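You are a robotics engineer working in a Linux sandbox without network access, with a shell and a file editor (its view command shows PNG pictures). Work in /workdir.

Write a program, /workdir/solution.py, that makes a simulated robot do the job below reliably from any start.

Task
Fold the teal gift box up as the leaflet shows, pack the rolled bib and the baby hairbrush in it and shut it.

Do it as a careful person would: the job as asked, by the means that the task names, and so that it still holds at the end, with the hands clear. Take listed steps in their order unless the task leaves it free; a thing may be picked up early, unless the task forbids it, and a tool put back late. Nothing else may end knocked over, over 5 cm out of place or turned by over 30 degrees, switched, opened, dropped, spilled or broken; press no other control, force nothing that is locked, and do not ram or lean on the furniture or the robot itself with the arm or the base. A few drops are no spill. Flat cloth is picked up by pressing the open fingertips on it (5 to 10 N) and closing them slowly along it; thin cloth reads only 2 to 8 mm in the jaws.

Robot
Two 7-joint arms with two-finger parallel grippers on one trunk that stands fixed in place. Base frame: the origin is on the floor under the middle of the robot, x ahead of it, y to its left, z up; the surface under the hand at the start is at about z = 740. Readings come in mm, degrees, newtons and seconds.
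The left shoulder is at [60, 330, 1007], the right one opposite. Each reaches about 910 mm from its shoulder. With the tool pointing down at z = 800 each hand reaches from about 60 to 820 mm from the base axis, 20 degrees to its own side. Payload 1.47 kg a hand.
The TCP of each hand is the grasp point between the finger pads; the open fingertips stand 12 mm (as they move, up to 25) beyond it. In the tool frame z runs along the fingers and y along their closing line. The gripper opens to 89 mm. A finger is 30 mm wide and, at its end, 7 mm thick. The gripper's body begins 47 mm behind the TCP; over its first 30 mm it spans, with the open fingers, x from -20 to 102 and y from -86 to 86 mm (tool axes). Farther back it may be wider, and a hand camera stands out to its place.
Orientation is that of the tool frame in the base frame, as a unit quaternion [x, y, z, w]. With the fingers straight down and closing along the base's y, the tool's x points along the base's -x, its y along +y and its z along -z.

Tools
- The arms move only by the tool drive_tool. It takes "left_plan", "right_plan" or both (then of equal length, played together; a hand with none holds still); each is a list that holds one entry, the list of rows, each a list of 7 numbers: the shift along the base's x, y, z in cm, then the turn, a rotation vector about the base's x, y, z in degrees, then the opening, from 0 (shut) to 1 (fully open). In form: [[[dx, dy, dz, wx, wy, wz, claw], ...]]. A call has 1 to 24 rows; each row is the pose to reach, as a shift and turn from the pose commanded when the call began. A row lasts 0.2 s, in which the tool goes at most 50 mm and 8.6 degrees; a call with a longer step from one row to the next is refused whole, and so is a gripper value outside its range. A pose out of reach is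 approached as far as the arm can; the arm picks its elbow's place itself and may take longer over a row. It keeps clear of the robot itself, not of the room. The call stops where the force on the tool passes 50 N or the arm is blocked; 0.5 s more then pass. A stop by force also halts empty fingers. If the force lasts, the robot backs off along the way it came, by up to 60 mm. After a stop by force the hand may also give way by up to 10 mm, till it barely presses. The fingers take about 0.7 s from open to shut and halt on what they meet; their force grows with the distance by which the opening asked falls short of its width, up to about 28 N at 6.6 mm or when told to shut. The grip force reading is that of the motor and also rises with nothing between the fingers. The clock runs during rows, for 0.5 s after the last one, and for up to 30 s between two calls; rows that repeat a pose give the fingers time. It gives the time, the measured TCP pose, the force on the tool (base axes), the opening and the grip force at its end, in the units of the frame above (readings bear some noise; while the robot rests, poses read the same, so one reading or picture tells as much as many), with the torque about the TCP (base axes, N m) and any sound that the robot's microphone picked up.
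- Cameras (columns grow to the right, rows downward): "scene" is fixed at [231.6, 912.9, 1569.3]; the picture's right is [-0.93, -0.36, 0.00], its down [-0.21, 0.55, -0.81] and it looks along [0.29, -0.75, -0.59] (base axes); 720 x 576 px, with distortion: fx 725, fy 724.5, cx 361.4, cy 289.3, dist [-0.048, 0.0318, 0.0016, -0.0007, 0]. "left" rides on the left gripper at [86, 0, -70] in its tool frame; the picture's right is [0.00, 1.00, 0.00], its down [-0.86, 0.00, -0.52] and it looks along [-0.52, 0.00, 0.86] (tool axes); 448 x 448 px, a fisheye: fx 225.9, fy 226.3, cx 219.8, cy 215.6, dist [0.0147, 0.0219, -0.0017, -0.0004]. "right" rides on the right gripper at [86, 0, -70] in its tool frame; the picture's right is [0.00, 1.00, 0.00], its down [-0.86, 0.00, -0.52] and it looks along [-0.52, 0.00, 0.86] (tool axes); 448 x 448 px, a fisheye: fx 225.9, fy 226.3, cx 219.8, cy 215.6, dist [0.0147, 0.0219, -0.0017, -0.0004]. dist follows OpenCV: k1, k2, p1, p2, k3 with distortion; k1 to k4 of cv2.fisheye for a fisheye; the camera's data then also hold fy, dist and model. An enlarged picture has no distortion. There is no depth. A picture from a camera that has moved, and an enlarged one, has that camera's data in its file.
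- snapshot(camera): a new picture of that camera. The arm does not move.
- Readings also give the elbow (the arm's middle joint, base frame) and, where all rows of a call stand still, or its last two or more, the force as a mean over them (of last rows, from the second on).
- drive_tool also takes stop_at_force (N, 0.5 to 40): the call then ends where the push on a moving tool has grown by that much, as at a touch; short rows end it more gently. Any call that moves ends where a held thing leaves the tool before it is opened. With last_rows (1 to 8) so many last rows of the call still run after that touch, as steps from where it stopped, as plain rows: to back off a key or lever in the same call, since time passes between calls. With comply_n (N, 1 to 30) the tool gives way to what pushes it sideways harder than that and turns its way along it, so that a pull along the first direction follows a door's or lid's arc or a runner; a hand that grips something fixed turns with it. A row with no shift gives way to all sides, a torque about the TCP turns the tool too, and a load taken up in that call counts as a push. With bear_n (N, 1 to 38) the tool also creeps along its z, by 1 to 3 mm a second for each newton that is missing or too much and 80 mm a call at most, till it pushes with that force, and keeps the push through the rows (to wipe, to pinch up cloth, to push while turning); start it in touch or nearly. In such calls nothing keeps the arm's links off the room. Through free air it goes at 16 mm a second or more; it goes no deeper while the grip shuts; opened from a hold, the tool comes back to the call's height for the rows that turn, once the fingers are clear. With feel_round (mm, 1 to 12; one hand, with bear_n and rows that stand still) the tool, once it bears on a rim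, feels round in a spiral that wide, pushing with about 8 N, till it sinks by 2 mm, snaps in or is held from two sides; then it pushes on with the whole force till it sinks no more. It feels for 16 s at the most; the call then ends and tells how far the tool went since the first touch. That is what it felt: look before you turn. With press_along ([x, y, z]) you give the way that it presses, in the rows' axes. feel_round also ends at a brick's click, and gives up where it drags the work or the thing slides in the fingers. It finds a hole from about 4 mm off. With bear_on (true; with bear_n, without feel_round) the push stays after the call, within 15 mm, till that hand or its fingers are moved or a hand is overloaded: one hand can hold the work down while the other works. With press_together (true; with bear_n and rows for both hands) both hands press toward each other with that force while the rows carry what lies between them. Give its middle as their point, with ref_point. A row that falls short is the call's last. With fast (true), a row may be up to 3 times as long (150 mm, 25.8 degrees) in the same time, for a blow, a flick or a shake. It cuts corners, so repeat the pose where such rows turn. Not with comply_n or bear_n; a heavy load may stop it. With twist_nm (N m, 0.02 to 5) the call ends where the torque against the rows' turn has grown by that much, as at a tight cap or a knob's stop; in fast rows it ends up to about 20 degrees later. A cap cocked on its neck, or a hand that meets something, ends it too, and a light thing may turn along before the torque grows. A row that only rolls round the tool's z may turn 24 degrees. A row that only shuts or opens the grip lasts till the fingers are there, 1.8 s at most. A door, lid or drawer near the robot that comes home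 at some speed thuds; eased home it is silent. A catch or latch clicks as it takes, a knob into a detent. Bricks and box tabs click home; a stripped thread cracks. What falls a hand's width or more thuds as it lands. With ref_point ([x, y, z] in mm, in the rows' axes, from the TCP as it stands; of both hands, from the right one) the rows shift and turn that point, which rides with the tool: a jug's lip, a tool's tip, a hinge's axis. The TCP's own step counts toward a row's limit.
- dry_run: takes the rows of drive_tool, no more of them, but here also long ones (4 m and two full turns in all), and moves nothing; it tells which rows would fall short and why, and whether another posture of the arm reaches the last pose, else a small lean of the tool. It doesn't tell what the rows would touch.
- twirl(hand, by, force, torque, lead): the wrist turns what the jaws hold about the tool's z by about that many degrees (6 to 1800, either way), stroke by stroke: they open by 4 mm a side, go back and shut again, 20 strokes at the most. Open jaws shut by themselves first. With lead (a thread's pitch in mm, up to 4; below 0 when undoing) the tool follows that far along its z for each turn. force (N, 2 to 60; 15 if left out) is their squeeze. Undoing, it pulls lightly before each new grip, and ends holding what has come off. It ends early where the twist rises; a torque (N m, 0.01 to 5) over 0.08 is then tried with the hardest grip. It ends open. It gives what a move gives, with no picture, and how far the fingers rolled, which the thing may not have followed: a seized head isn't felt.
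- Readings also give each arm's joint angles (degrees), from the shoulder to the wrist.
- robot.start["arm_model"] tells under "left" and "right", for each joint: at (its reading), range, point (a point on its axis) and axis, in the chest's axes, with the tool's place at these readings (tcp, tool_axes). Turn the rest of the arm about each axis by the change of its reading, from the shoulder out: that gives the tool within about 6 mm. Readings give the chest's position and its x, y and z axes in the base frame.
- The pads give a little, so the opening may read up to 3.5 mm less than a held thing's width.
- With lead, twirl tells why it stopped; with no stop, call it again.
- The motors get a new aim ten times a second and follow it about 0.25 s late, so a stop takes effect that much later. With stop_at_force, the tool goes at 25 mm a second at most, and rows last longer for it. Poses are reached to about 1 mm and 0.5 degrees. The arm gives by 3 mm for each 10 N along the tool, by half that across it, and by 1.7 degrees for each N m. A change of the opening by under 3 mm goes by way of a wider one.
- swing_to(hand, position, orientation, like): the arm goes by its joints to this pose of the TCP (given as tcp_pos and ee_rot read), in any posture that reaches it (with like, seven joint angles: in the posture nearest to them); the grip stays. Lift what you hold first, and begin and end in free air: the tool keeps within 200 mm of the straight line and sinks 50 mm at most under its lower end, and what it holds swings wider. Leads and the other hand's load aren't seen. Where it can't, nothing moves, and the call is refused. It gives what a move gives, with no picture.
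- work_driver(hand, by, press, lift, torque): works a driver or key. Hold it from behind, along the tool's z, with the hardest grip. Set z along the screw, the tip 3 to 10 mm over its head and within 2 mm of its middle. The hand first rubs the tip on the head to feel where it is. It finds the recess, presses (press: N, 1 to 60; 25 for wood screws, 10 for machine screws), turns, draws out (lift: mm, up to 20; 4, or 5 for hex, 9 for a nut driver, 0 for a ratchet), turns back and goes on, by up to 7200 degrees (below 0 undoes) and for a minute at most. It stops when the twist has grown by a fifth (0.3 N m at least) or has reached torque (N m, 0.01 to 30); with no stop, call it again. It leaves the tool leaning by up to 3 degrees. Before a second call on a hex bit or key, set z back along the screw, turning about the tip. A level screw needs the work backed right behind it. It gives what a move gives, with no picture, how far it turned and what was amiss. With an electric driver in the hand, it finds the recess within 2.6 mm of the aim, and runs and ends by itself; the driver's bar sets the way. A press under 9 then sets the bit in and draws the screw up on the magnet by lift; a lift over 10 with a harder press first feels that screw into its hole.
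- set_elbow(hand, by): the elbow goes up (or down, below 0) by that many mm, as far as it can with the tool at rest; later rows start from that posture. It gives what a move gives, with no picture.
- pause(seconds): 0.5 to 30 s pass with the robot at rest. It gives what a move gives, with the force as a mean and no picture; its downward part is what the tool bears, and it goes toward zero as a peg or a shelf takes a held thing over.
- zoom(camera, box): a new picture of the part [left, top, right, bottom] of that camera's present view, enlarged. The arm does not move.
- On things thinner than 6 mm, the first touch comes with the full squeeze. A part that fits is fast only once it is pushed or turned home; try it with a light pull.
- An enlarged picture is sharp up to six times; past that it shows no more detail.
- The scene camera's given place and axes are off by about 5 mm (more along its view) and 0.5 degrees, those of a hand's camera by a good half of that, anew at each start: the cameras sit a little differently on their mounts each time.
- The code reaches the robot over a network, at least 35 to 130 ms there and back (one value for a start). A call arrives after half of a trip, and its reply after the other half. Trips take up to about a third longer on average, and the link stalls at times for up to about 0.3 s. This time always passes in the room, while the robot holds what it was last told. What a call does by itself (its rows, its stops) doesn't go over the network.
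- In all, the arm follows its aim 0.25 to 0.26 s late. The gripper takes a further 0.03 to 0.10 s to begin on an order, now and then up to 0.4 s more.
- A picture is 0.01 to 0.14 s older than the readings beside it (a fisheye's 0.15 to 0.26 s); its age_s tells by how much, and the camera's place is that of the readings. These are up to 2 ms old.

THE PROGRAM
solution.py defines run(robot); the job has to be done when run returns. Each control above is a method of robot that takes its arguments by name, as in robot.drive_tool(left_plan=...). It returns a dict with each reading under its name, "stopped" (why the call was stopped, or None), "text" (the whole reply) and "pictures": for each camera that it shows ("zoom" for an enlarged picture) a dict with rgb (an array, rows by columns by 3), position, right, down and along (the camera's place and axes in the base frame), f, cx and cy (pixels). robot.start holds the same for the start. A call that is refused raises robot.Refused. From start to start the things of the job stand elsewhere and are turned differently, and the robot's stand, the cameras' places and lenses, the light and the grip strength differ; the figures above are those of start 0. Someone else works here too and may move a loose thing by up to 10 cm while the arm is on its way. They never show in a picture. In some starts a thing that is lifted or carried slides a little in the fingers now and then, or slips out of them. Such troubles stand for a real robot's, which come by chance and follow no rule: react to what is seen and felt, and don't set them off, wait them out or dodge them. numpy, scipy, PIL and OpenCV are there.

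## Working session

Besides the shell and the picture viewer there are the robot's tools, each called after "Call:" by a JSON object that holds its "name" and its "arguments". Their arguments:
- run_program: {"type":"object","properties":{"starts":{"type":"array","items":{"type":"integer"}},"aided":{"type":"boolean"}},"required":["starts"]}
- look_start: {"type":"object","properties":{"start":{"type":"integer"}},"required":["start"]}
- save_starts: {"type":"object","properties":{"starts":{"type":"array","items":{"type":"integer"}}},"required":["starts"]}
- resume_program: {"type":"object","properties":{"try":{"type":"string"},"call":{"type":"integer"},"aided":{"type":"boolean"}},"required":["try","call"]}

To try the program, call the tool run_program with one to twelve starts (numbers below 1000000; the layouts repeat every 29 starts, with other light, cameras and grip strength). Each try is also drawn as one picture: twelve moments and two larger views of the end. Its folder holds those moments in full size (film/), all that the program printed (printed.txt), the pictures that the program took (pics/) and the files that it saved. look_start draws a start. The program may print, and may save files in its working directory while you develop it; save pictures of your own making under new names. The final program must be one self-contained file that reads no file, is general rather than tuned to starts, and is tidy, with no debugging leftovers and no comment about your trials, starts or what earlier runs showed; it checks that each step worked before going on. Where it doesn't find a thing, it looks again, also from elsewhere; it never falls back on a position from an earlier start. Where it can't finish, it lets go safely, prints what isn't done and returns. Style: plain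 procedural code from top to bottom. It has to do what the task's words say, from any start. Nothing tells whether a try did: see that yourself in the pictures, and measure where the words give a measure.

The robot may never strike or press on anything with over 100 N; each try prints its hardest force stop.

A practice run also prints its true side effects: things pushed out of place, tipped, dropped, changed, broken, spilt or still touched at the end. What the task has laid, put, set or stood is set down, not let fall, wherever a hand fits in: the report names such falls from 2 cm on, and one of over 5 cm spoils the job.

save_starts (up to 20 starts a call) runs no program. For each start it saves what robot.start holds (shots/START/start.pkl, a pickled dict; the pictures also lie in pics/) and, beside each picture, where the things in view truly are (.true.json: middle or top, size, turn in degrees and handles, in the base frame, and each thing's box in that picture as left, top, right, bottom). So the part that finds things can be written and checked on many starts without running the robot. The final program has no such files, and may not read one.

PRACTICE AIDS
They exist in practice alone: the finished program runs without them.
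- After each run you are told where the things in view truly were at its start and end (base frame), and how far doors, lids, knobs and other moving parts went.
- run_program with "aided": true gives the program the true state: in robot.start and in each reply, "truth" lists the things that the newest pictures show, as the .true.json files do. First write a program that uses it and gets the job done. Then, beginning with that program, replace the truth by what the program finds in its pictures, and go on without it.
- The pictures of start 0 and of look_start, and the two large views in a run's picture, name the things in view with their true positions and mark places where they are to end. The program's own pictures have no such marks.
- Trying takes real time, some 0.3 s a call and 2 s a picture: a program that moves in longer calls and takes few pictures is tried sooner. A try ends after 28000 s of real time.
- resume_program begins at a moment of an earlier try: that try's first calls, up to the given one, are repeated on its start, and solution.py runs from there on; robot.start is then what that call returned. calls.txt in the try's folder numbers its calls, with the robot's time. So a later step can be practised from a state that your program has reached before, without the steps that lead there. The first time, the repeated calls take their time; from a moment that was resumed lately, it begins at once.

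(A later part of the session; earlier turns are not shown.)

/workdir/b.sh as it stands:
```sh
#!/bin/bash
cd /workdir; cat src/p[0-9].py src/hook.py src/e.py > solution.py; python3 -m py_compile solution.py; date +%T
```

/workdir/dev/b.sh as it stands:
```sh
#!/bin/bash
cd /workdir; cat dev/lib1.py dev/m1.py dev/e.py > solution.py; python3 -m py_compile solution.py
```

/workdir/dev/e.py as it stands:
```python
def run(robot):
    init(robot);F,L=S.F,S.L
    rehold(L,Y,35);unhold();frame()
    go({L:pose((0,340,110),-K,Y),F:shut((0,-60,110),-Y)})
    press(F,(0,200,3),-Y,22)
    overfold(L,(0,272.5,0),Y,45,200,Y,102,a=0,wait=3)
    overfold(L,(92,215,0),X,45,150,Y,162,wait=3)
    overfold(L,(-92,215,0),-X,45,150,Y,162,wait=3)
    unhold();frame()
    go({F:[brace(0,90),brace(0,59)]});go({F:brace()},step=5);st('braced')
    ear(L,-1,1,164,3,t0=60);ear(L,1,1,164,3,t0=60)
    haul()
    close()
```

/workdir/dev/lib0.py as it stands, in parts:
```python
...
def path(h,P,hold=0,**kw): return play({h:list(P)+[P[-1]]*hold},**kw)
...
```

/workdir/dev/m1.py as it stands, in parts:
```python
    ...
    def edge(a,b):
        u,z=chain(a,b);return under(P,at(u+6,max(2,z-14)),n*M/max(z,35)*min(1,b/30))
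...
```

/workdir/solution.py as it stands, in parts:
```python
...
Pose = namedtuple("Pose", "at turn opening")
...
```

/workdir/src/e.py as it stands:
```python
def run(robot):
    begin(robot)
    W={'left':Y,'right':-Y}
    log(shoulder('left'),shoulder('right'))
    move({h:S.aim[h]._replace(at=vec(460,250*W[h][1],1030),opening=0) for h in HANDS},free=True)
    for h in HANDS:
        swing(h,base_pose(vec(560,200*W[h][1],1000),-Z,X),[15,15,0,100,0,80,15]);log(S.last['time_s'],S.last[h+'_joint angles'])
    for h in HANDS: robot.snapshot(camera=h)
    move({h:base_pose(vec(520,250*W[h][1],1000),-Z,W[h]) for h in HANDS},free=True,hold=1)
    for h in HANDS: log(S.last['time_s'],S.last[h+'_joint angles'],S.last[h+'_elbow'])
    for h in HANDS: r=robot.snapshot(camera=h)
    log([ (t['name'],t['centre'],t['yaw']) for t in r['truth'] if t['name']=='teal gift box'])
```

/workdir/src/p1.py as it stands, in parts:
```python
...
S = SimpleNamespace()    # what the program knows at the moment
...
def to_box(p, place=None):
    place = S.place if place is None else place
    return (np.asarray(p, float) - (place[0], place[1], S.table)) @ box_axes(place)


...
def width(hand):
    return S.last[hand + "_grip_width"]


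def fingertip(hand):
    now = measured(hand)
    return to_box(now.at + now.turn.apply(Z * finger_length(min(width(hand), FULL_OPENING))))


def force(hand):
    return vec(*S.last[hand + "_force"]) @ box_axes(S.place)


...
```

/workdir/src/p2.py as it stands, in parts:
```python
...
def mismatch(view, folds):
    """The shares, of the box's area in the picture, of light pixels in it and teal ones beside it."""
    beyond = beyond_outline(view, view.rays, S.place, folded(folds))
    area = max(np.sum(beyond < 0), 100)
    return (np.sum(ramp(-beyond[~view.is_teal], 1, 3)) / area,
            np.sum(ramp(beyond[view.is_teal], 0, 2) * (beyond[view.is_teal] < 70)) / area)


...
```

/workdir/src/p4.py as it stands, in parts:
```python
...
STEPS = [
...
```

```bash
    S.held = SimpleNamespace(name=name, hand=hand, origin=S.aim[hand], floor=floor)
    return hand


def set_down(target):
    """Lower the held thing onto target and let go. False if something is in its way."""
    hand, name = S.held.hand, S.held.name
    move({hand: lifted(target, S.aim[hand].at[2] - target.at[2])}, step=35, free=True)
    if move({hand: lifted(target, -1)}, step=15, stop_at_force=6):
        if measured(hand).at[2] > target.at[2] + 20:
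            return False
    S.held = None
    move({hand: S.aim[hand]._replace(opening=GRIPS[name][1] + 16)}, hold=3, free=True)
    move({hand: lifted(S.aim[hand], HOVER)}, hold=1, free=True)
    return True


def carry(name, goal, floor=0):
    """Move a thing to a goal (x, y, heading of its long axis either way) and look at it there."""
    hand = pick(name)
    place, grasp = S.things[name], S.held.origin
    x = grasp.turn.apply(X)
    change = goal[2] - np.degrees(np.arctan2(x[1], x[0]))
    change -= (place[2] - goal[2] + change + 90) % 180 - 90
    turn = Rotation.from_rotvec(Z * change, degrees=True)
    at = vec(*goal[:2], floor - S.held.floor) + turn.apply(grasp.at - vec(*place[:2], 0))
    target = Pose(at, turn * grasp.turn, 0)
    move({hand: lifted(grasp, CARRY)}, step=25)
    if width(hand) < .5 * GRIPS[name][1]:
        raise Hitch(f"the {name} slipped out")
    if not set_down(target):
        raise Hitch(f"the {name} met something on its way down")
    S.things[name] = vec(*goal[:2], place[2] + change)
    place, score = find_thing(name, [look(hand)], S.things[name])
    if score < .6:
        raise Hitch(f"the {name} is not where it was put")
    S.things[name] = place


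def free_spot(name, box_places):
    """A clear place near the thing, in easy reach and away from the box at all these places."""
    start = S.things[name]
    spots = grid(np.arange(300, 740, 20), start[1] + spread(300, 20), [0, -45, 45])
    outlines = placed(rim(72, 45, 0, squareness=.3), spots, 1)
    points = outlines.reshape(-1, 3)
    room = np.minimum(gap(points, box_places, WORK_AREA).min(0), past_edge(points))
    for place in [place for thing, place in S.things.items() if thing != name]:
        room = np.minimum(room, gap(points, place[None], THING_AREA)[0])
    room = np.minimum(room.reshape(len(spots), -1).min(1), gap(S.clutter, spots, THING_AREA).min(1, initial=99) - 15)
    far = reach_short(nearer_hand(start), spots) + 20
    cost = (np.linalg.norm(spots[:, :2] - start[:2], axis=1) + abs(spots[:, 2]) / 3
            + 3 * np.maximum(0, 20 - room) + 1000 * ((room < 0) | (far > 0)))
    if cost.min() > 1000:
        raise Hitch(f"there is no free spot for the {name}")
    return spots[np.argmin(cost)]


# ---------------------------------------------------------------- a place to work

def way_to(places):
    """The places that the blank passes when it is slid to these."""
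    return [S.place + (places - S.place) * t for t in (.25, .5, .75, 1)]


def in_the_way(points, places):
    """How deep points lie in the blank's way to each place, or in the fingers' way there."""
    gaps = [gap(points, passed, BLANK_AREA) for passed in way_to(places)[:-1]] + [gap(points, places, WORK_AREA)]
    return np.maximum(0, 6 - np.min(gaps, 0).min(1, initial=99))


def awkwardness(places, margin):
    """By how many mm each place fails to suit the folding, with a margin for error."""
    wrists = {S.F: [(172, -93, 0), (135, -213, 0), (0, -205, 0), (0, 85, 0)],
              S.L: [(135, 213, 0), (160, 308, 0), (0, 435, 0), (0, 10, 0)]}
    faults = [reach_short(hand, placed(spots, places, S.side)) for hand, spots in wrists.items()]
    lifted_edges = past_edge(placed([(-149.5, -6, 0), (-137, 215, 0)], places, S.side))
    faults.append(np.minimum(lifted_edges + 8, 16 - lifted_edges))
    faults.append(-past_edge(placed([(-80, -130, 0), (-80, 270, 0)], places, S.side)))
    faults.append(2 * abs(places[:, 2:]) - 32)
    return np.maximum(0, np.hstack(faults) + margin).sum(1)


def choose_place():
    """Where to fold the box, and the things that have to make way for it."""
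    places = np.r_[S.place[None], grid(np.arange(400, 640, 6), spread(230, 10), spread(12, 4))]
    stays = np.arange(len(places)) == 0
    cost = (30 * awkwardness(places, np.where(stays, 0, 7)[:, None]) + 3 * abs(places[:, 2])
            + np.maximum(0, 460 - places[:, 0]) + 80 * ~stays
            + np.linalg.norm((places - S.place) * (1, 1, 3), axis=1) / 2)
    best = np.argsort(cost)[:1500]
    places, cost = places[best], cost[best]
    near = gap(S.clutter, places[::50], WORK_AREA).min(0) < 100
    cost += 25 * in_the_way(S.clutter[near], places)
    blocking = {name: in_the_way(placed(rim(68, 23, 0, squareness=.3), place[None], 1)[0], places)
                + in_the_way(placed(rim(74, 29, 0, squareness=.3), place[None], 1)[0], places) * ~stays[best]
                for name, place in S.things.items()}
    choice = np.argmin(cost + 150 * sum(depth > 0 for depth in blocking.values()))
    return places[choice], [name for name, depth in blocking.items() if depth[choice] > 0]


def slide_blank(goal, push=12):
    """Slide the flat blank to goal under a fingertip of each hand."""
    count = int(np.linalg.norm((goal - S.place) * (1, 1, 4)) / 15) + 3
    way = S.place + (goal - S.place) * np.linspace(0, 1, count)[:, None]
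    spots = {}
    for hand, ys in ((S.F, (-165, -100, -30)), (S.L, (285, 230, 160, 100))):
        options = grid([0, 70, -70], ys, [3])
        faults = np.maximum(20 - past_edge(placed(options, way, S.side)),
                            reach_short(hand, placed(options + 93 * outward(hand), way, S.side))).max(0)
        merit = abs(options[:, 1]) - abs(options[:, 0]) / 3 - 50 * np.maximum(0, faults)
        spots[hand] = options[np.argmax(merit)]

    def touching(hand):
        return finger(spots[hand], outward(hand), 20)

    travel({hand: lifted(touching(hand), 80) for hand in HANDS})
    see_box([look(hand) for hand in HANDS])
    if np.linalg.norm(S.place - way[0]) > 10:
        return
    move({hand: lifted(touching(hand), 5) for hand in HANDS}, free=True)
    move({hand: [touching(hand), loaded(hand, touching(hand), Z * push)] for hand in HANDS}, step=5)
    paths = {hand: [] for hand in HANDS}
    for place in way[1:]:
        before = {hand: touching(hand).at for hand in HANDS}
        S.place = place
        for hand in HANDS:
            heading = unit(touching(hand).at - before[hand] + 1e-6) @ box_axes(place)
            paths[hand].append(loaded(hand, touching(hand), push * (Z - .37 * heading)))
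    move({hand: paths[hand] + [loaded(hand, touching(hand), Z * push)] for hand in HANDS})
    move({hand: [touching(hand), lifted(touching(hand), 70)] for hand in HANDS}, free=True)


def arrange():
    """Bring the blank to where both hands can work all round it."""
    for _ in range(7):
        note_things(overview())
        goal, blocking = choose_place()
        if blocking:
            carry(blocking[0], free_spot(blocking[0], np.vstack([S.place] + way_to(goal))))
        elif np.allclose(goal, S.place):
            return
        else:
            slide_blank(goal)
    raise Hitch("the blank does not stay in a good place")


# ---------------------------------------------------------------- pinning the card

def lookout(hand, y):
    """The pose from which a hand looks down on the box while the other one works at y."""
    return pose(vec(0, y, 220) + outward(hand) * 75, lean(outward(hand), 12), outward(hand))


def inspect(*moved):
    """Look at the pinned box with the free hand."""
    hand = other(S.pin.hand)
    travel({hand: lookout(hand, S.pin.point[1])})
    see_box([look(hand)], *moved)


def pinning(load=(0, 0, 0)):
    return loaded(S.pin.hand, S.pin.pose, vec(*load) + Z * S.pin.push)


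def unpin():
    if S.pin:
        hand, target, S.pin = S.pin.hand, S.pin.pose, None
        move({hand: [target, lifted(target, 80)]}, step=20, free=True)


def pin(hand, point, push=25):
    """Press the card onto the table at a point, unless that hand does so already."""
    if S.pin and (S.pin.hand, S.pin.point) == (hand, point):
        return
    unpin()
    S.pin = SimpleNamespace(hand=hand, point=point, push=push)
    S.pin.pose = S.aim[hand]
    travel({other(hand): lookout(other(hand), point[1])})
    travel({hand: lifted(finger(point, outward(hand)), 110 - point[2])})
    inspect()
    S.pin.pose = finger(point, outward(hand))
    move({hand: [lifted(S.pin.pose, 70 - point[2] / 2), lifted(S.pin.pose, 5)]}, free=True)
    move({hand: [S.pin.pose, pinning()]}, step=6, hold=1)
    inspect()
    if np.linalg.norm(finger(point, outward(hand)).at - S.pin.pose.at) > 8 or force(hand)[2] < push / 2:
        raise Hitch("the finger does not pin the card where it should")
E
cat > src/p4.py <<'E'


# ---------------------------------------------------------------- folding

def edge_at(angle, length):
    """Where a panel's lower outer corner is, out from its hinge and above the table."""
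    return vec(length * cos(angle) + 1.5 * sin(angle), 1.5 + length * sin(angle) - 1.5 * cos(angle))


def lift_edge(hand, at, out, length, torque, end, springy=16, push=16):
    """Start a flat panel's fold: a finger pushes on its cut edge toward the hinge and climbs,
    so that friction takes the edge along. at(out, up) gives the finger's pose."""
    holder, touch, trim = S.pin.hand, length + 6, 0

    def leaning(n):
        return {hand: loaded(hand, at(touch - trim, 0), Z * 2 + out * n), holder: pinning(-out * n * .7)}

    move({hand: [at(touch + 9, 90), at(touch + 9, 3)]}, free=True)
    for _ in range(3):
        move({hand: [at(touch + 7, 1), at(touch + 6, 0), loaded(hand, at(touch + 5, 0), Z * 2),
                     loaded(hand, at(touch + 2, 0), Z * 2 + out), leaning(2)[hand]], holder: pinning()})
        move(leaning(push * .6), step=2, hold=2)
        trim += np.clip((push * .6 - force(hand) @ out) / 1.4, -4, 4)
        move(leaning(push), step=2, hold=2)
        reached = 0
        for angles in ([0, 1, 2, 4, 6, 9, 12, 16, 20, 25, 30], np.linspace(30, end, 5)[1:]):
            paths = {hand: [], holder: []}
            for angle in angles:
                slant = angle - np.degrees(np.arcsin(torque * min(1, angle / springy) / push / length))
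                load = push * (out * cos(slant) + Z * sin(slant))
                u, z = edge_at(angle, length)
                paths[hand].append(loaded(hand, at(u + 6 - trim - sin(angle), z), load))
                paths[holder].append(pinning(-out * (load @ out) * .7))
            move(paths, hold=2)
            if force(hand) @ load / push < 4:
                break
            reached = angles[-1]
        move({hand: [at(touch - trim + 8, z - 5), at(touch - trim + 16, 4)], holder: pinning()},
             step=15, free=True)
        if reached:
            return


def fold_panel(name, y, length, torque, end, dwell, enough):
    """Crease a panel that lies flat by bending it to end, so that it springs back to enough."""
    hand, out = other(S.pin.hand), PANELS[name].outward
    hinge = vec(PANELS[name].hinge[0], y, 0)

    def at(u, z):
        if name == "flap":
            return pose(hinge + out * (u + 9) + Z * z, -Z, out)
        return finger(hinge + out * u + Z * z, outward(hand), 20)

    def pushing(angle):
        u, z = edge_at(angle, np.interp(angle, [80, 110], [length, length - 11]))
        load = out / max(z, 35) if angle < 60 else (out * sin(angle) - Z * cos(angle)) / np.hypot(u, z)
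        return loaded(hand, at(u + np.interp(angle, [60, 85], [12, 6]),
                               max(3, z - np.interp(angle, [60, 85, 110], [14, 11, 0]))), load * torque)

    if S.folds.get(name, 0) < 14:
        lift_edge(hand, at, out, length, torque, 48)
    else:
        move({hand: [at(length + 22, 90), at(length + 22, 4)]}, free=True)
    move({hand: [pushing(angle) for angle in (15, 22, 30, 37, 44, 52, 60)]}, hold=2)
    move({hand: [pushing(angle) for angle in (*range(70, end - 5, 10), end - 4, end)]}, hold=2)
    wait(dwell)
    clear = max(24, edge_at(end * .45, length)[0] + 14)
    move({hand: [pushing(angle) for angle in range(end - 20, min(90, end - 45), -15)]
          + [at(clear, 47), at(clear, 100)]}, free=True)
    inspect(name)
    if S.folds[name] < enough:
        raise Hitch(f"the {name} stays at only {S.folds[name]:.0f} degrees")


def fold_side(sx):
    pin(S.L, (0, 6, 3))
    fold_panel(END[sx] + " side", -6, 53, 170, 148, 7, 70)


def fold_wing(sx):
    pin(S.F, (0, 200, 3), 22)
    fold_panel(END[sx] + " wing", 215, 45, 150, 162, 3, 80)


def fold_flap():
    """The flap is creased only lightly: its spring against the front wall keeps the lid shut."""
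    pin(S.F, (0, 200, 3), 22)
    fold_panel("flap", 272.5, 45, 200, 102, 3, 42)


def sweep_ear(hand, sx, start, end, dwell):
    """Turn an ear of a standing side inward with a finger, from the angle start to end."""
    out = outward(hand)

    def at(angle, clearance=0, up=0):
        along, behind = out * cos(angle) - X * sx * sin(angle), out * sin(angle) + X * sx * cos(angle)
        radius = np.interp(angle, [20, 45, 90, 145], [49, 44, 41, 36])
        half_finger = max(15 * abs(behind[1]) + 6 * abs(behind[0]), 7 * abs(behind[1]) + 13 * abs(behind[0]))
        return finger(X * sx * 98 + out * 73.4 + along * radius + behind * (1.5 + half_finger + clearance)
                      + Z * (up + np.interp(angle, [-20, 45, 90], [4, 10, 12])), out, 20)

    move({hand: [at(start, 14, 70), at(start, 14)]}, free=True)
    angles = (-20, -10, 0, 10, 20, 30, 45, 60, 75, 90, 105, 120, 135, 148, (148 + end) / 2, end)
    move({hand: [at(angle) for angle in angles if angle >= start]}, hold=1)
    wait(dwell)
    move({hand: [at(angle) for angle in (150, 130, 110, 90, 70)] + [at(65, up=70)]}, free=True)


def fold_ear(sx, wall):
    hand = S.F if wall == "front" else S.L
    name = f"{END[sx]} {wall} ear"
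    pin(other(hand), (0, 6 if wall == "front" else -6, 3))
    sweep_ear(hand, sx, -20, 148, 2)
    S.folds[name] = 80
    inspect(name)
    if S.folds[name] < 45 or S.folds[END[sx] + " side"] < 68:
        raise Hitch(f"the {name} still stands out")
    S.folds[name] = 80


def curl_inner_wall():
    """Crease the top of the front wall while that still lies flat; standing, it has no room for it."""
    pin(S.L, (0, 35, 3))
    hand, torque = S.F, 225

    def at(u, z):
        return pose((0, -85.5 - u, z), -Z, -Y)

    def chain(wall, top, length=50):
        bend = wall + top - min(top / 2, 20)
        return (53 * vec(cos(wall), sin(wall)) + 7 * vec(cos(bend), sin(bend)) + edge_at(wall + top, length))

    def on_edge(wall, top):
        u, z = chain(wall, top)
        return loaded(hand, at(u + 6, max(2, z - 14)), -Y * torque / max(z, 35) * min(1, top / 30))

    def on_face(wall, top):
        u, z = chain(wall, top, 36)
        return loaded(hand, at(u + 6, z), -(Y * sin(wall + top) + Z * cos(wall + top)) * torque / 43)

    if S.folds.get("wall top", 0) < 12:
        lift_edge(hand, lambda u, z: at(u + 53.5, z), -Y, 56.5, torque, 42, 28, 14)
    else:
        move({hand: [at(132, 90), at(132, 4)]}, free=True)
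    move({hand: [on_edge(0, 12), on_edge(2, 22), on_edge(6, 32), on_edge(10, 42)], S.L: pinning(Y * 3)},
         step=6, hold=1)
    move({hand: [on_edge(10, 55), on_edge(10, 68), on_face(10, 80)]}, step=6, hold=1)
    move({hand: [on_face(8, 95), on_face(5, 110), on_face(0, 125)], S.L: pinning()}, step=6, hold=1)
    move({hand: [on_face(0, top) for top in (140, 155, 165)]}, step=6, hold=1)
    wait(6)
    move({hand: [on_face(0, top) for top in (145, 125, 105, 85)] + [at(85, 50), at(85, 95)]}, free=True)
    S.folds["inner wall"] = 6
    inspect("wall top")
    if S.folds["wall top"] < 70:
        raise Hitch("the inner wall does not stand up")


def straighten_side(sx):
    def at(x, z):
        return pose((sx * (x + 15), -50, z), -Z, X)

    move({S.F: [pose((0, -120, 100), -Z, X), at(118, 90), at(118, 38), at(104, 38)]}, free=True)
    move({S.F: at(96.5, 38)}, step=3, hold=2)
    move({S.F: [at(118, 38), at(118, 90)]}, free=True)


def lock_front():
    """Stand the front wall up, roll the inner wall over the ears and pinch its tabs into the slots."""
    pin(S.L, (0, 35, 3))
    hand = S.F

    def holding(angle, opening, up=0):
        along = lean(Y, angle / 2)
        return pose(vec(0, -76.5 - 53 * cos(angle), 1.5 + 53 * sin(angle)) - along * (32 + up), along, X, opening)

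    def astride(y, z, opening, tilt):
        """The open hand with its outer fingertip at y, z."""
        return pose(vec(0, y, z) + opening / 2 * vec(0, cos(tilt), sin(tilt)), lean(-Y, tilt), X, opening)

    def pushing(angle, opening=88):
        tilt = np.interp(angle, [20, 60], [15, 30])
        radius, drop = np.interp(angle, [15, 60], [53, 42]), np.interp(angle, [15, 60], [11, 0])
        y = -76.5 - radius * cos(angle) - 1.5 * sin(angle) + drop * tan(tilt) / 2
        return loaded(hand, astride(y, 1.5 + radius * sin(angle) - drop, opening, tilt),
                      -4 * (Y * sin(angle) + Z * cos(angle)))

    travel({hand: pose((0, -130, 170), -Z, X)})
    wall = S.folds.get("front wall", 0)
    if wall < 25:
        for sx in END:
            straighten_side(sx)
        move({hand: [holding(0, 50, 50), holding(0, 50)]})
        move({hand: holding(0, 0)}, hold=4)
        move({hand: [holding(angle, 0) for angle in (4, 10, 18, 26, 34, 40)]}, hold=3)
        move({hand: [holding(30, 0), holding(20, 0)]})
        move({hand: astride(-155, 40, 88, 5)}, step=8)
        move({hand: astride(-138, 4, 88, 15)}, step=10)
    else:
        move({hand: [lifted(pushing(wall - 15), 70), pushing(wall - 15)]}, step=20)
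    move({hand: [pushing(angle) for angle in (15, 22, 30, 38, 46, 54, 62, 68, 74) if angle > wall - 15]},
         step=8, hold=1)
    move({hand: [pushing(78, opening) for opening in (75, 60, 48)]}, step=8, hold=2)
    clicks = S.clicks
    for stage in ((-85, 36, 46, 25), (-84, 32, 44, 21), (-83, 27, 42, 16), (-81, 21, 37, 9), (-80, 14, 31, 0)):
        move({hand: loaded(hand, astride(*stage), Z * 4)}, step=4, turn_step=3, hold=1)
        if np.linalg.norm(force(hand)) > 30:
            break
    else:
        for _ in range(3):
            move({hand: pose((0, -68, 10), -Z, X, 30)}, step=4, hold=2)
            move({hand: pose((0, -68, 5.5), -Z, X, 30)}, hold=1)
            move({hand: pose((0, -70, 5), -Z, X, 0)}, hold=5)
            if width(hand) < 11.5:
                break
        move({hand: pose((0, -73, 5), -Z, X, 0)}, hold=2)
    move({hand: lifted(S.aim[hand], 2)._replace(opening=45)}, hold=2)
    move({hand: [lifted(S.aim[hand], 85), pose((0, -100, 170), -Z, X)]}, free=True)
    locked = S.clicks > clicks
    S.folds.update({"front wall": 90, "wall top": 85, "inner wall": 95 if locked else 40})
    S.folds.update({name: 89 for name in S.folds if locked and ("side" in name or "front ear" in name)})
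    inspect("front wall")
    if not locked or S.folds["front wall"] < 80:
        raise Hitch("the tabs did not click into their slots")


# ---------------------------------------------------------------- packing and shutting

def packed(name):
    """Whether a thing lies flat in the box, clear of where the wings and the flap come down."""
    half_length, half_width = {"bib": (65, 23), "brush": (67, 18)}[name]
    outline = to_box(placed(rim(half_length, half_width, 0, squareness=.5), S.things[name][None], 1)[0])
    return np.all(abs(outline[:, :2] - (0, 2)) < (81, 56))


def pack(name, y):
    unpin()
    overview()
    if not packed(name):
        hand = hover_over(name)
        if grasp_pose(name, hand, S.things[name])[1] > 15:
            carry(name, free_spot(name, S.place[None]))
        carry(name, vec(*to_base((0, y, 0))[:2], S.place[2]), 3)
    if not packed(name):
        raise Hitch(f"the {name} does not lie well in the box")


def brace_front():
    pin(S.F, (0, -61.5, 56), 18)


def raise_back():
    """Turn the back ears well in, then lift the lid by a wing, which creases the back wall's foot."""
    brace_front()
    hand = S.L

    def holding(angle, opening, up=0):
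        along = lean(Y, 22 - .7 * angle)
        lid, inward = Y * cos(angle) + Z * sin(angle), Z * cos(angle) - Y * sin(angle)
        return pose(vec(-91, 76.5, 1.5) + lid * 140 + inward * 20 - along * up, along, Y, opening)

    for sx in END:
        sweep_ear(hand, sx, 60, 164, 3)
        S.folds[END[sx] + " back ear"] = 95
    move({hand: [holding(0, 45, 80), holding(0, 45)]})
    move({hand: holding(0, 0)}, hold=4)
    if width(hand) < 1.5:
        raise Hitch("the wing is not between the fingers")
    move({hand: [holding(angle, 0) for angle in np.linspace(0, 62, 12)[1:]]}, hold=2)
    wait(2)
    move({hand: holding(62, 45)}, hold=2)
    move({hand: [holding(62, 45, 50), finger((0, 250, 230), Y)]}, free=True)
    see_box([look(hand)], "back wall")
    if S.folds["back wall"] < 15:
        raise Hitch("the lid fell back onto the table")


def pushing_lid(angle, deeper=0):
    """A finger on the lid's outside, with the lid at this angle from upright."""
    tilt, radius = np.interp(angle, [30, 66], [25, 0]), np.interp(angle, [0, 40], [95, 52])
    normal, lid = Y * cos(angle) + Z * sin(angle), Z * cos(angle) - Y * sin(angle)
    if angle >= 0:
        spot = vec(0, 76.5, 54.5) + lid * radius
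    elif angle >= -25:
        spot = vec(0, 76.5, 1.5) + lid * np.interp(angle, [-25, 0], [174, 53 + radius])
    else:
        spot = vec(0, 76.5, 1.5) + lid * 196 + lean(Y, tilt) * 22
    tip = spot + normal * (1.5 - deeper) + (Y * cos(tilt) - Z * sin(tilt)) * 15
    return loaded(S.L, pose(tip, lean(Y, tilt), Y), normal * 200 / radius * (angle > 0))


def shut_lid():
    """One hand pushes the lid over while the other backs the box and tucks the flap in."""
    def tucking(y, z, tilt=15):
        return pose(vec(0, y, z) - (Y * cos(tilt) + Z * sin(tilt)) * 15, lean(-Y, tilt), -Y)

    def push(*angles, step):
        move({S.L: [pushing_lid(angle) for angle in angles]}, step=step, hold=1)
        if np.linalg.norm(force(S.L)) > 20:
            raise Hitch("the lid is jammed")

    brace_front()
    move({S.L: [finger((0, 320, 200), Y), finger((0, 320, 15), Y)]}, free=True)
    push(-80, -70, -60, -50, -40, step=20)
    push(-30, -20, -10, 0, step=20)
    push(10, 20, 30, 40, step=20)
    brace, S.pin = S.pin.pose, None
    move({S.F: [brace, lifted(brace, 6), tucking(-88, 70, 25), tucking(-84, 45, 25), tucking(-79, 35, 25)]}, step=20)
    push(46, 52, 58, 62, 66, step=8)
    move({S.F: [tucking(-105, 60, 20), tucking(-102, 76)]}, step=20)
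    for y, z in ((-90, 73), (-82, 70), (-74, 68), (-64, 67)):
        move({S.F: loaded(S.F, tucking(y, z), -Y * 3)}, step=4, hold=1)
    for angle in (70, 74, 78):
        push(angle, step=2)
    move({S.F: tucking(-110, 75)})
    push(82, 86, 90, step=2)
    move({S.L: pushing_lid(90, 5)}, step=2, hold=2)
    wait(5)
    move({S.L: [pushing_lid(90), pushing_lid(90, -6), pushing_lid(90, -60)]}, step=8, free=True)
    S.folds.update({"back wall": 89, "lid": 90, "flap": 88, "near wing": 90, "far wing": 90})
    wait(3)
    overview("lid")
    if S.folds["lid"] < 84:
        raise Hitch("the lid stands open")


# ---------------------------------------------------------------- the job

def back_off():
    """Put down what is held, let go of the card and lift both hands clear."""
    S.pin = None
    if S.held and width(S.held.hand) < .5 * GRIPS[S.held.name][1]:
        S.things[S.held.name][:2] = measured(S.held.hand).at[:2]
        S.held = None
    if S.held:
        hand, origin = S.held.hand, S.held.origin
        move({hand: lifted(S.aim[hand], origin.at[2] + CARRY - S.aim[hand].at[2])})
        set_down(origin)
    for hand in HANDS:
        if S.aim[hand].opening < width(hand) - 1.5:
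            move({hand: measured(hand)._replace(opening=width(hand) + 16)}, hold=3)
    rise = {hand: max(0, S.table + 190 - measured(hand).at[2]) for hand in HANDS}
    move({hand: lifted(measured(hand), rise[hand]) for hand in HANDS}, step=25, free=True)


def attempt(what, step, arguments):
    for _ in range(4):
        try:
            step(*arguments)
            return True
        except (Hitch, S.robot.Refused) as hitch:
            print(f"Could not {what}: {hitch}")
        for _ in range(3):
            try:
                back_off()
                break
            except (Hitch, S.robot.Refused) as hitch:
                print(f"While backing off: {hitch}")
    return False


STEPS = [
    ("find the blank, the bib and the hairbrush", survey),
    ("bring the blank within reach", arrange),
    ("fold the far side up", fold_side, 1),
    ("fold the near side up", fold_side, -1),
    ("turn the far front ear in", fold_ear, 1, "front"),
    ("turn the near front ear in", fold_ear, -1, "front"),
    ("turn the far back ear in", fold_ear, 1, "back"),
    ("turn the near back ear in", fold_ear, -1, "back"),
    ("crease the top of the front wall", curl_inner_wall),
    ("fold the front wall up and lock it", lock_front),
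    ("fold the lid's flap", fold_flap),
    ("fold the lid's far wing", fold_wing, 1),
    ("fold the lid's near wing", fold_wing, -1),
    ("pack the bib", pack, "bib", 28),
    ("pack the hairbrush", pack, "brush", -26),
    ("raise the back wall", raise_back),
    ("shut the lid", shut_lid)]


def run(robot):
    begin(robot)
    for number, (what, step, *arguments) in enumerate(STEPS):
        if not attempt(what, step, arguments):
            print("Not done: " + "; ".join(entry[0] for entry in STEPS[number:]))
            return
    print("The box is folded, packed and shut.")
E
python3 - <<'E'
s=open('/workdir/src/p1.py').read()
s=s.replace('''JOINT_GIVE =''','''HOVER = 110          # the hand's height for a look at a thing
CARRY = 68           # a carried thing's height, just over the box's walls
SURE = .72           # the agreement with a picture from which a thing counts as found
GRIPS = {"bib": (0, 47), "brush": (-12, 16)}   # where along its length a thing is held, its width there
JOINT_GIVE =''')
open('/workdir/src/p1.py','w').write(s)
E
cat > tmp/t6.py <<'E'
import sys,json,glob,time,pickle
exec(''.join(open(f'src/p{i}.py').read() for i in (1,2,3,4)))
np.set_printoptions(precision=0,suppress=True,linewidth=200)
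sys.path.insert(0,'dev');import lay
for s in range(29):
    st=pickle.load(open(f'shots/{s}/start.pkl','rb'));begin(SimpleNamespace(start=st));t0=time.time()
    V=[make_view(h,st['pictures'][h],st) for h in HANDS];c,bx,by,T=lay.layout(s)
    S.side=int(np.sign(by[1]));S.F,S.L=HANDS[::-S.side];S.place=vec(*c,np.degrees(np.arctan2(bx[1],bx[0])))
    S.edge=find_edge(V);S.things={n:vec(*T[k]['centre'][:2],T[k]['yaw']) for n,k in (('bib','rolled bib'),('brush','baby hairbrush'))}
    C=find_clutter(V);S.clutter=C[(abs(C[:,1])>380)&(C[:,0]<750)][:0]
    g,b=choose_place();o=''
    for n in b:
        try: o+=' %s %s->%s'%(n,S.things[n],free_spot(n,np.vstack([S.place]+way_to(g))))
        except Hitch as e: o+=str(e)
    print('%2d %+d e%d'%(s,S.side,S.edge[0]),S.place,'->',g,'aw%.0f'%awkwardness(g[None],0)[0],o,[grasp_pose(n,nearer_hand(p),p)[1].item() for n,p in S.things.items()],'%.1f'%(time.time()-t0))
E
python3 tmp/t6.py
```

```text
 0 +1 e427 [ 609. -131.   -7.] -> [ 544. -130.    0.] aw0  [0.0, 0.0] 0.8
 1 +1 e379 [597. -26.  25.] -> [562. -40.   0.] aw0  [0.0, 0.0] 0.6
 2 +1 e379 [ 585. -206.    8.] -> [ 556. -180.    0.] aw0  [0.0, 0.0] 0.6
 3 -1 e381 [564.  55.  -2.] -> [564.  55.  -2.] aw0  [0.0, 0.0] 0.6
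 4 +1 e424 [600. -15. -15.] -> [544. -10.   0.] aw0  bib [ 565.  309. -150.]->[560. 409.   0.] [0.0, 0.0] 0.6
 5 +1 e475 [625. -52.  22.] -> [568. -60.   0.] aw0  [30.0, 15.0] 0.6
 6 +1 e377 [615. -50.  25.] -> [568. -60.   0.] aw0  [0.0, 0.0] 0.6
 7 +1 e331 [470. -46. -22.] -> [508. -60.   0.] aw0  [0.0, 0.0] 0.4
 8 +1 e426 [615.   3.  30.] -> [544. -40.   0.] aw0  [0.0, 0.0] 0.7
 9 +1 e331 [488.  12. -31.] -> [508. -40.   0.] aw0  [0.0, 0.0] 0.4
10 +1 e383 [ 603. -116.    7.] -> [ 580. -120.    0.] aw0  [0.0, 0.0] 0.6
11 +1 e479 [617. -91.  18.] -> [ 580. -110.    0.] aw0  [33.0, 0.0] 0.6
12 +1 e328 [503. -10.  37.] -> [502. -20.   0.] aw0  [0.0, 0.0] 0.4
13 +1 e377 [569. -77. -17.] -> [568. -80.   0.] aw0  [0.0, 0.0] 0.5
14 +1 e378 [ 543. -193.    4.] -> [ 556. -180.    0.] aw0  [0.0, 0.0] 0.5
15 -1 e382 [554.  -5.  -8.] -> [556.  30.   0.] aw0  bib [500. 287.  72.]->[500. 307.   0.] [0.0, 0.0] 0.5
16 +1 e434 [ 584. -109.   17.] -> [ 556. -110.    0.] aw0  [9.0, 0.0] 0.6
17 +1 e380 [ 610. -130.    7.] -> [ 556. -180.    0.] aw0  [0.0, 0.0] 0.5
18 +1 e378 [621. -75.   5.] -> [574. -80.   0.] aw0  [0.0, 0.0] 0.5
19 +1 e372 [567. -27. -10.] -> [550.   0.   0.] aw0  [0.0, 0.0] 0.4
20 -1 e429 [616. 114. -14.] -> [550. 110.   0.] aw0  [0.0, 0.0] 0.5
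21 +1 e376 [578. -95. -16.] -> [ 574. -100.    0.] aw0  [0.0, 0.0] 0.4
22 +1 e326 [546. -85.  -9.] -> [546. -85.  -9.] aw0  [0.0, 0.0] 0.4
23 +1 e325 [489. -84.  35.] -> [ 502. -120.    0.] aw0  [0.0, 0.0] 0.3
24 -1 e425 [585.  66.  -5.] -> [544.  70.   0.] aw0  [9.0, 0.0] 0.5
25 +1 e380 [514.  16. -12.] -> [514.  16. -12.] aw0  [0.0, 0.0] 0.4
26 +1 e377 [ 546. -109.    2.] -> [ 496. -110.    0.] aw0  [0.0, 0.0] 0.4
27 +1 e382 [597.  54. -27.] -> [556.  50.  -8.] aw0  bib [492. 385. 168.]->[480. 425.  45.] [0.0, 0.0] 0.5
28 +1 e327 [534. -51.   2.] -> [534. -51.   2.] aw0  [0.0, 0.0] 0.4
```

```bash
cd /workdir; sed -i 's/at(u + 53.5, z), -Y, 56.5, torque/at(u + 56.5, z), -Y, 53.5, torque/; ' src/p4.py; sed -i '/S.pin.pose = S.aim\[hand\]/d' src/p3.py
cat > src/hook.py <<'E'

import builtins, pickle, sys, traceback, base64
np.set_printoptions(precision=1, suppress=True, linewidth=200)
def vlog(*a):
    with open('verbose.txt','a') as f: builtins.print(*a,file=f)
def log(*a):
    vlog(*a)
    with open('log.txt','a') as f: builtins.print(*a,file=f)
def print(*a): log('#',*a);builtins.print(*a)
TR={}
def truth():
    for t in S.last.get('truth',[]) or []: TR[t['name'].replace('teal gift box ','')]=t
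    return TR
def short(k): return k if k=='lid' else ''.join(w[0] for w in k.split())
def tname(k):
    n,f=('left','right') if S.side>0 else ('right','left')
    return k.replace('near',n).replace('far',f).replace('wing','lid wing').replace('flap','lid flap')
def tstate():
    T=truth();b=T.get('teal gift box')
    if not b: return ''
    return '|box %.0f %.0f %.0f y%.1f t%.0f '%(*to_box(b['centre']),(b['yaw']-S.place[2]+90)%180-90,b['tilt'])+' '.join('%s=%.0f'%(short(k),T[tname(k)]['now']) for k in PANELS if tname(k) in T and abs(T[tname(k)].get('now',0))>1.5)
_drive=drive
def drive(rows,options):
    try: return _drive(rows,options)
    finally:
        for l in S.last['text'].split('\n'):
            if 'reach' in l: log('   !',l[:5],l[-110:])
            elif 'hear' in l: log('   !',l[:130])
            elif ('stopped' in l and 'as was asked' not in l): (vlog if 'left the tool' in l else log)('   !',l[:130])
        f=sys._getframe(2)
        if f.f_code.co_name in('travel','push'): f=f.f_back
        s='%s:%d t%.0f'%(f.f_code.co_name,f.f_lineno,S.last['time_s'])
        for h in (S.F,S.L):
            s+='|%s %.1f %.1f %.1f F %.0f %.0f %.0f'%('F' if h==S.F else 'L',*fingertip(h),*force(h))+(' w%.1f'%width(h) if width(h)>1 else '')
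        vlog(s,tstate())
_fit=fit_box
def fit_box(views,loose=(),calibrate=False):
    n=_fit(views,loose,calibrate);T=truth();b=T.get('teal gift box')
    f=sys._getframe(1)
    while f.f_code.co_name in('see_box','inspect','overview'): f=f.f_back
    s='  see(%s) t%.0f %s n%d mis %s'%(f.f_code.co_name,S.last['time_s'],S.place,n,' '.join('%.0f/%.0f'%tuple(1000*np.array(mismatch(v,S.folds))) for v in views))
    if b: s+=' err %.1f %.1f y%.1f'%(*-to_box(b['centre'])[:2],-((b['yaw']-S.place[2]+90)%180-90))
    log(s,' '.join('%s=%.0f'%(short(k),S.folds[k])+('/%.0f'%T[tname(k)]['now'] if tname(k) in T else '') for k in loose))
    return n
_ft=find_thing
def find_thing(name,views,near=None):
    p,sc=_ft(name,views,near);t=truth().get({'bib':'rolled bib','brush':'baby hairbrush'}[name])
    log('  find',name,p,'%.2f'%sc,*([] if t is None or p is None else ['err',p[:2]-t['centre'][:2],'%.0f'%((p[2]-t['yaw']+90)%180-90)]))
    return p,sc
_cp=choose_place
def choose_place():
    r=_cp();log('  choose',*r,'edge',S.edge[0],S.edge[1].round(3),len(S.clutter));return r
_att=attempt
def attempt(what,step,arguments):
    n=[e[0] for e in STEPS].index(what)
    st={k:v for k,v in vars(S).items() if k not in('robot','last')};st['start']={k:S.robot.start[k] for k in('arm_model','chest axes','chest position')}
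    pickle.dump((S.last['time_s'],st,TR),open('state%d.pkl'%n,'wb'))
    log('==',n,what,'t%.1f'%S.last['time_s'],tstate())
    try: return _att(what,step,arguments)
    except Exception: log(traceback.format_exc());raise
def resume(robot,blob,first,last=99):
    t,st,tr=pickle.loads(base64.b64decode(blob));TR.update(tr)
    S.robot,S.last=robot,robot.start;robot.start.update(st.pop('start'));vars(S).update(st)
    for what,step,*a in STEPS[first:last]:
        if not attempt(what,step,a): break
    log('== end',tstate())
_run=run
def run(robot):
    _run(robot);log('== end t%.0f'%S.last['time_s'],tstate())
E
echo > src/e.py
cat > rs.py <<'E'
# usage: rs.py run_prefix step [last]  -> writes src/e.py for a resume, prints try & call
import sys,glob,base64,re,pickle,os
d=glob.glob('/workdir/runs/%s*'%sys.argv[1])[0];n=int(sys.argv[2]);last=int(sys.argv[3]) if len(sys.argv)>3 else 99
b=open(f'{d}/state{n}.pkl','rb').read()
open('/workdir/src/e.py','w').write('def run(robot): resume(robot,%r,%d,%d)\n'%(base64.b64encode(b).decode(),n,last))
t=float(re.search(r'== %d .*? t([\d.]+)'%n,open(d+'/log.txt').read()).group(1))
L=open(d+'/calls.txt').read().split('\n')
print(os.path.basename(d),t,*[l[:70] for l in L if any(abs(float(x)-t)<.45 for x in re.findall(r'\d+\.\d+',l)[:1])],sep='\n')
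os.system('/workdir/b.sh')
E
./b.sh; head -3 runs/048_start2/calls.txt
```

```text
23:12:34
1 1.9 s drive_tool
2 6.3 s swing_to
3 10.0 s swing_to
```

Call:
{"name": "run_program", "arguments": {"starts": [0,3], "aided": true}}

```text
start 0: the program crashed; ended at 0 s after 0 calls; force stops 0; side effects: none; picture: runs/049_start0/film.png
truly, at the start (base frame, mm): teal gift box middle [609.0, -131.0, 741.0], turned -7.0 degrees; rolled bib middle [717.0, 280.0, 753.0], turned 29.0 degrees; teal gift box inside top [609.0, -130.0, 743.0], turned -7.0 degrees; baby hairbrush middle [629.0, -412.0, 752.0], turned 24.0 degrees; teal gift box left front ear middle [475.0, -218.0, 741.0], turned to -0.0 degrees (shut 90.0, open 0.0); teal gift box inner wall middle [590.0, -293.0, 741.0], turned to -0.0 degrees (shut 90.0, open 0.0); teal gift box wall top middle [593.0, -264.0, 741.0], turned to -0.0 degrees (shut 90.0, open 0.0); teal gift box front wall middle [597.0, -234.0, 741.0], turned to -0.0 degrees (shut 90.0, open 0.0); teal gift box left lid wing middle [522.0, 85.0, 741.0], turned to 0.0 degrees (shut 90.0, open 0.0); teal gift box left back ear middle [499.0, -15.0, 741.0], turned to 0.0 degrees (shut 90.0, open 0.0); teal gift box left side middle [487.0, -117.0, 741.0], turned to 0.0 degrees (shut 90.0, open 0.0); teal gift box lid middle [633.0, 68.0, 741.0], turned to 0.0 degrees (shut 90.0, open 0.0); thumb nut middle [525.0, -560.0, 748.0], turned 90.0 degrees; teal gift box back wall middle [622.0, -29.0, 741.0], turned to -0.0 degrees (shut 90.0, open 0.0); teal gift box right front ear middle [719.0, -248.0, 741.0], turned to -0.0 degrees (shut 90.0, open 0.0); teal gift box lid flap middle [644.0, 161.0, 741.0], turned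 to 0.0 degrees (shut 90.0, open 0.0)
truly, at the end (base frame, mm): teal gift box middle [609.0, -131.0, 741.0], turned -7.0 degrees; rolled bib middle [717.0, 280.0, 753.0], turned 29.0 degrees; teal gift box inside top [609.0, -130.0, 743.0], turned -7.0 degrees; baby hairbrush middle [629.0, -412.0, 752.0], turned 24.0 degrees; teal gift box left front ear middle [475.0, -218.0, 741.0], turned to -0.0 degrees (shut 90.0, open 0.0); teal gift box inner wall middle [590.0, -293.0, 741.0], turned to -0.0 degrees (shut 90.0, open 0.0); teal gift box wall top middle [593.0, -264.0, 741.0], turned to -0.0 degrees (shut 90.0, open 0.0); teal gift box front wall middle [597.0, -234.0, 741.0], turned to -0.0 degrees (shut 90.0, open 0.0); teal gift box left lid wing middle [522.0, 85.0, 741.0], turned to 0.0 degrees (shut 90.0, open 0.0); teal gift box left back ear middle [499.0, -15.0, 741.0], turned to 0.0 degrees (shut 90.0, open 0.0); teal gift box left side middle [487.0, -117.0, 741.0], turned to 0.0 degrees (shut 90.0, open 0.0); teal gift box lid middle [633.0, 68.0, 741.0], turned to 0.0 degrees (shut 90.0, open 0.0); thumb nut middle [525.0, -560.0, 748.0], turned 90.0 degrees; teal gift box back wall middle [622.0, -29.0, 741.0], turned to -0.0 degrees (shut 90.0, open 0.0); teal gift box right front ear middle [719.0, -248.0, 741.0], turned to -0.0 degrees (shut 90.0, open 0.0); teal gift box lid flap middle [644.0, 161.0, 741.0], turned to 0.0 degrees (shut 90.0, open 0.0)
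truly, parts that move: teal gift box left front ear turns from 90 (shut) to 0 (open) degrees: -0 at the start, -0 to -0 on the way, -0 at the end; teal gift box inner wall turns from 90 (shut) to 0 (open) degrees: -0 at the start, -0 to -0 on the way, -0 at the end; teal gift box wall top turns from 90 (shut) to 0 (open) degrees: -0 at the start, -0 to -0 on the way, -0 at the end; teal gift box front wall turns from 90 (shut) to 0 (open) degrees: -0 at the start, -0 to -0 on the way, -0 at the end; teal gift box left lid wing turns from 90 (shut) to 0 (open) degrees: 0 at the start, 0 to 0 on the way, 0 at the end; teal gift box left back ear turns from 90 (shut) to 0 (open) degrees: 0 at the start, 0 to 0 on the way, 0 at the end; teal gift box left side turns from 90 (shut) to 0 (open) degrees: 0 at the start, 0 to 0 on the way, 0 at the end; teal gift box lid turns from 90 (shut) to 0 (open) degrees: 0 at the start, 0 to 0 on the way, 0 at the end
Traceback (most recent call last):
  File "solution.py", line 1404, in run
    _run(robot);log('== end t%.0f'%S.last['time_s'],tstate())
    ~~~~^^^^^^^
  File "solution.py", line 1332, in run
    if not attempt(what, step, arguments):
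           ~~~~~~~^^^^^^^^^^^^^^^^^^^^^^^
  File "solution.py", line 1392, in attempt
    pickle.dump((S.last['time_s'],st,TR),open('state%d.pkl'%n,'wb'))
    ~~~~~~~~~~~^^^^^^^^^^^^^^^^^^^^^^^^^^^^^^^^^^^^^^^^^^^^^^^^^^^^^
_pickle.PicklingError: Can't pickle <class '<run_path>.Pose'>: import of module '<run_path>' failed

start 3: the program crashed; ended at 0 s after 0 calls; force stops 0; side effects: none; picture: runs/049_start3/film.png
truly, at the start (base frame, mm): teal gift box middle [564.0, 55.0, 741.0], turned 178.0 degrees; rolled bib middle [492.0, 309.0, 753.0], turned 27.0 degrees; teal gift box inside top [564.0, 54.0, 743.0], turned 178.0 degrees; baby hairbrush middle [577.0, -348.0, 752.0], turned 0.0 degrees; teal gift box right lid wing middle [445.0, -145.0, 741.0], turned to 0.0 degrees (shut 90.0, open 0.0); teal gift box right back ear middle [438.0, -43.0, 741.0], turned to 0.0 degrees (shut 90.0, open 0.0); teal gift box lid middle [557.0, -146.0, 741.0], turned to 0.0 degrees (shut 90.0, open 0.0); teal gift box back wall middle [561.0, -48.0, 741.0], turned to -0.0 degrees (shut 90.0, open 0.0); teal gift box lid flap middle [553.0, -239.0, 741.0], turned to 0.0 degrees (shut 90.0, open 0.0); teal gift box right front ear middle [445.0, 162.0, 741.0], turned to -0.0 degrees (shut 90.0, open 0.0); teal gift box right side middle [441.0, 60.0, 741.0], turned to 0.0 degrees (shut 90.0, open 0.0); teal gift box front wall middle [568.0, 159.0, 741.0], turned to -0.0 degrees (shut 90.0, open 0.0); teal gift box wall top middle [569.0, 188.0, 741.0], turned to -0.0 degrees (shut 90.0, open 0.0); teal gift box left lid wing middle [669.0, -153.0, 741.0], turned to 0.0 degrees (shut 90.0, open 0.0); teal gift box inner wall middle [571.0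, 218.0, 741.0], turned to -0.0 degrees (shut 90.0, open 0.0); teal gift box left back ear middle [684.0, -52.0, 741.0], turned to 0.0 degrees (shut 90.0, open 0.0)
truly, at the end (base frame, mm): teal gift box middle [564.0, 55.0, 741.0], turned 178.0 degrees; rolled bib middle [492.0, 309.0, 753.0], turned 27.0 degrees; teal gift box inside top [564.0, 54.0, 743.0], turned 178.0 degrees; baby hairbrush middle [577.0, -348.0, 752.0], turned 0.0 degrees; teal gift box right lid wing middle [445.0, -145.0, 741.0], turned to 0.0 degrees (shut 90.0, open 0.0); teal gift box right back ear middle [438.0, -43.0, 741.0], turned to 0.0 degrees (shut 90.0, open 0.0); teal gift box lid middle [557.0, -146.0, 741.0], turned to 0.0 degrees (shut 90.0, open 0.0); teal gift box back wall middle [561.0, -48.0, 741.0], turned to -0.0 degrees (shut 90.0, open 0.0); teal gift box lid flap middle [553.0, -239.0, 741.0], turned to 0.0 degrees (shut 90.0, open 0.0); teal gift box right front ear middle [445.0, 162.0, 741.0], turned to -0.0 degrees (shut 90.0, open 0.0); teal gift box right side middle [441.0, 60.0, 741.0], turned to 0.0 degrees (shut 90.0, open 0.0); teal gift box front wall middle [568.0, 159.0, 741.0], turned to -0.0 degrees (shut 90.0, open 0.0); teal gift box wall top middle [569.0, 188.0, 741.0], turned to -0.0 degrees (shut 90.0, open 0.0); teal gift box left lid wing middle [669.0, -153.0, 741.0], turned to 0.0 degrees (shut 90.0, open 0.0); teal gift box inner wall middle [571.0, 218.0, 741.0], turned to -0.0 degrees (shut 90.0, open 0.0); teal gift box left back ear middle [684.0, -52.0, 741.0], turned to 0.0 degrees (shut 90.0, open 0.0)
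truly, parts that move: teal gift box right lid wing turns from 90 (shut) to 0 (open) degrees: 0 at the start, 0 to 0 on the way, 0 at the end; teal gift box right back ear turns from 90 (shut) to 0 (open) degrees: 0 at the start, 0 to 0 on the way, 0 at the end; teal gift box lid turns from 90 (shut) to 0 (open) degrees: 0 at the start, 0 to 0 on the way, 0 at the end; teal gift box back wall turns from 90 (shut) to 0 (open) degrees: -0 at the start, -0 to -0 on the way, -0 at the end; teal gift box lid flap turns from 90 (shut) to 0 (open) degrees: 0 at the start, 0 to 0 on the way, 0 at the end; teal gift box right front ear turns from 90 (shut) to 0 (open) degrees: -0 at the start, -0 to -0 on the way, -0 at the end; teal gift box right side turns from 90 (shut) to 0 (open) degrees: 0 at the start, 0 to 0 on the way, 0 at the end; teal gift box front wall turns from 90 (shut) to 0 (open) degrees: -0 at the start, -0 to -0 on the way, -0 at the end
Traceback (most recent call last):
  File "solution.py", line 1404, in run
    _run(robot);log('== end t%.0f'%S.last['time_s'],tstate())
    ~~~~^^^^^^^
  File "solution.py", line 1332, in run
    if not attempt(what, step, arguments):
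           ~~~~~~~^^^^^^^^^^^^^^^^^^^^^^^
  File "solution.py", line 1392, in attempt
    pickle.dump((S.last['time_s'],st,TR),open('state%d.pkl'%n,'wb'))
    ~~~~~~~~~~~^^^^^^^^^^^^^^^^^^^^^^^^^^^^^^^^^^^^^^^^^^^^^^^^^^^^^
_pickle.PicklingError: Can't pickle <class '<run_path>.Pose'>: import of module '<run_path>' failed
```

```bash
cd /workdir; python3 - <<'E'
s=open('src/hook.py').read()
s=s.replace("    pickle.dump((S.last","    st['aim']={h:tuple(p) for h,p in S.aim.items()}\n    if S.pin: st['pin']=SimpleNamespace(**{**vars(S.pin),'pose':tuple(S.pin.pose)})\n    pickle.dump((S.last")
s=s.replace("vars(S).update(st)\n","vars(S).update(st)\n    S.aim={h:Pose(*p) for h,p in S.aim.items()}\n    if S.pin: S.pin.pose=Pose(*S.pin.pose)\n")
s=s.replace("    except Exception: log(traceback.format_exc());raise","    except Exception: log(traceback.format_exc());return False")
open('src/hook.py','w').write(s)
E
./b.sh; wc -l src/*.py; python3 -m pyflakes solution.py 2>&1 | head; python3 - <<'E'
import symtable,builtins
src=open('/workdir/solution.py').read();g={};exec(src,g)
def walk(t):
    for s in t.get_symbols():
        if s.is_global() and s.is_referenced() and s.get_name() not in g and not hasattr(builtins,s.get_name()): print('undefined',t.get_name(),s.get_name())
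    for c in t.get_children(): walk(c)
walk(symtable.symtable(src,'x','exec'))
E
```

```text
23:13:06
    1 src/e.py
   73 src/hook.py
  251 src/p1.py
  384 src/p2.py
  313 src/p3.py
  387 src/p4.py
 1409 total
python3.13: No module named pyflakes
```

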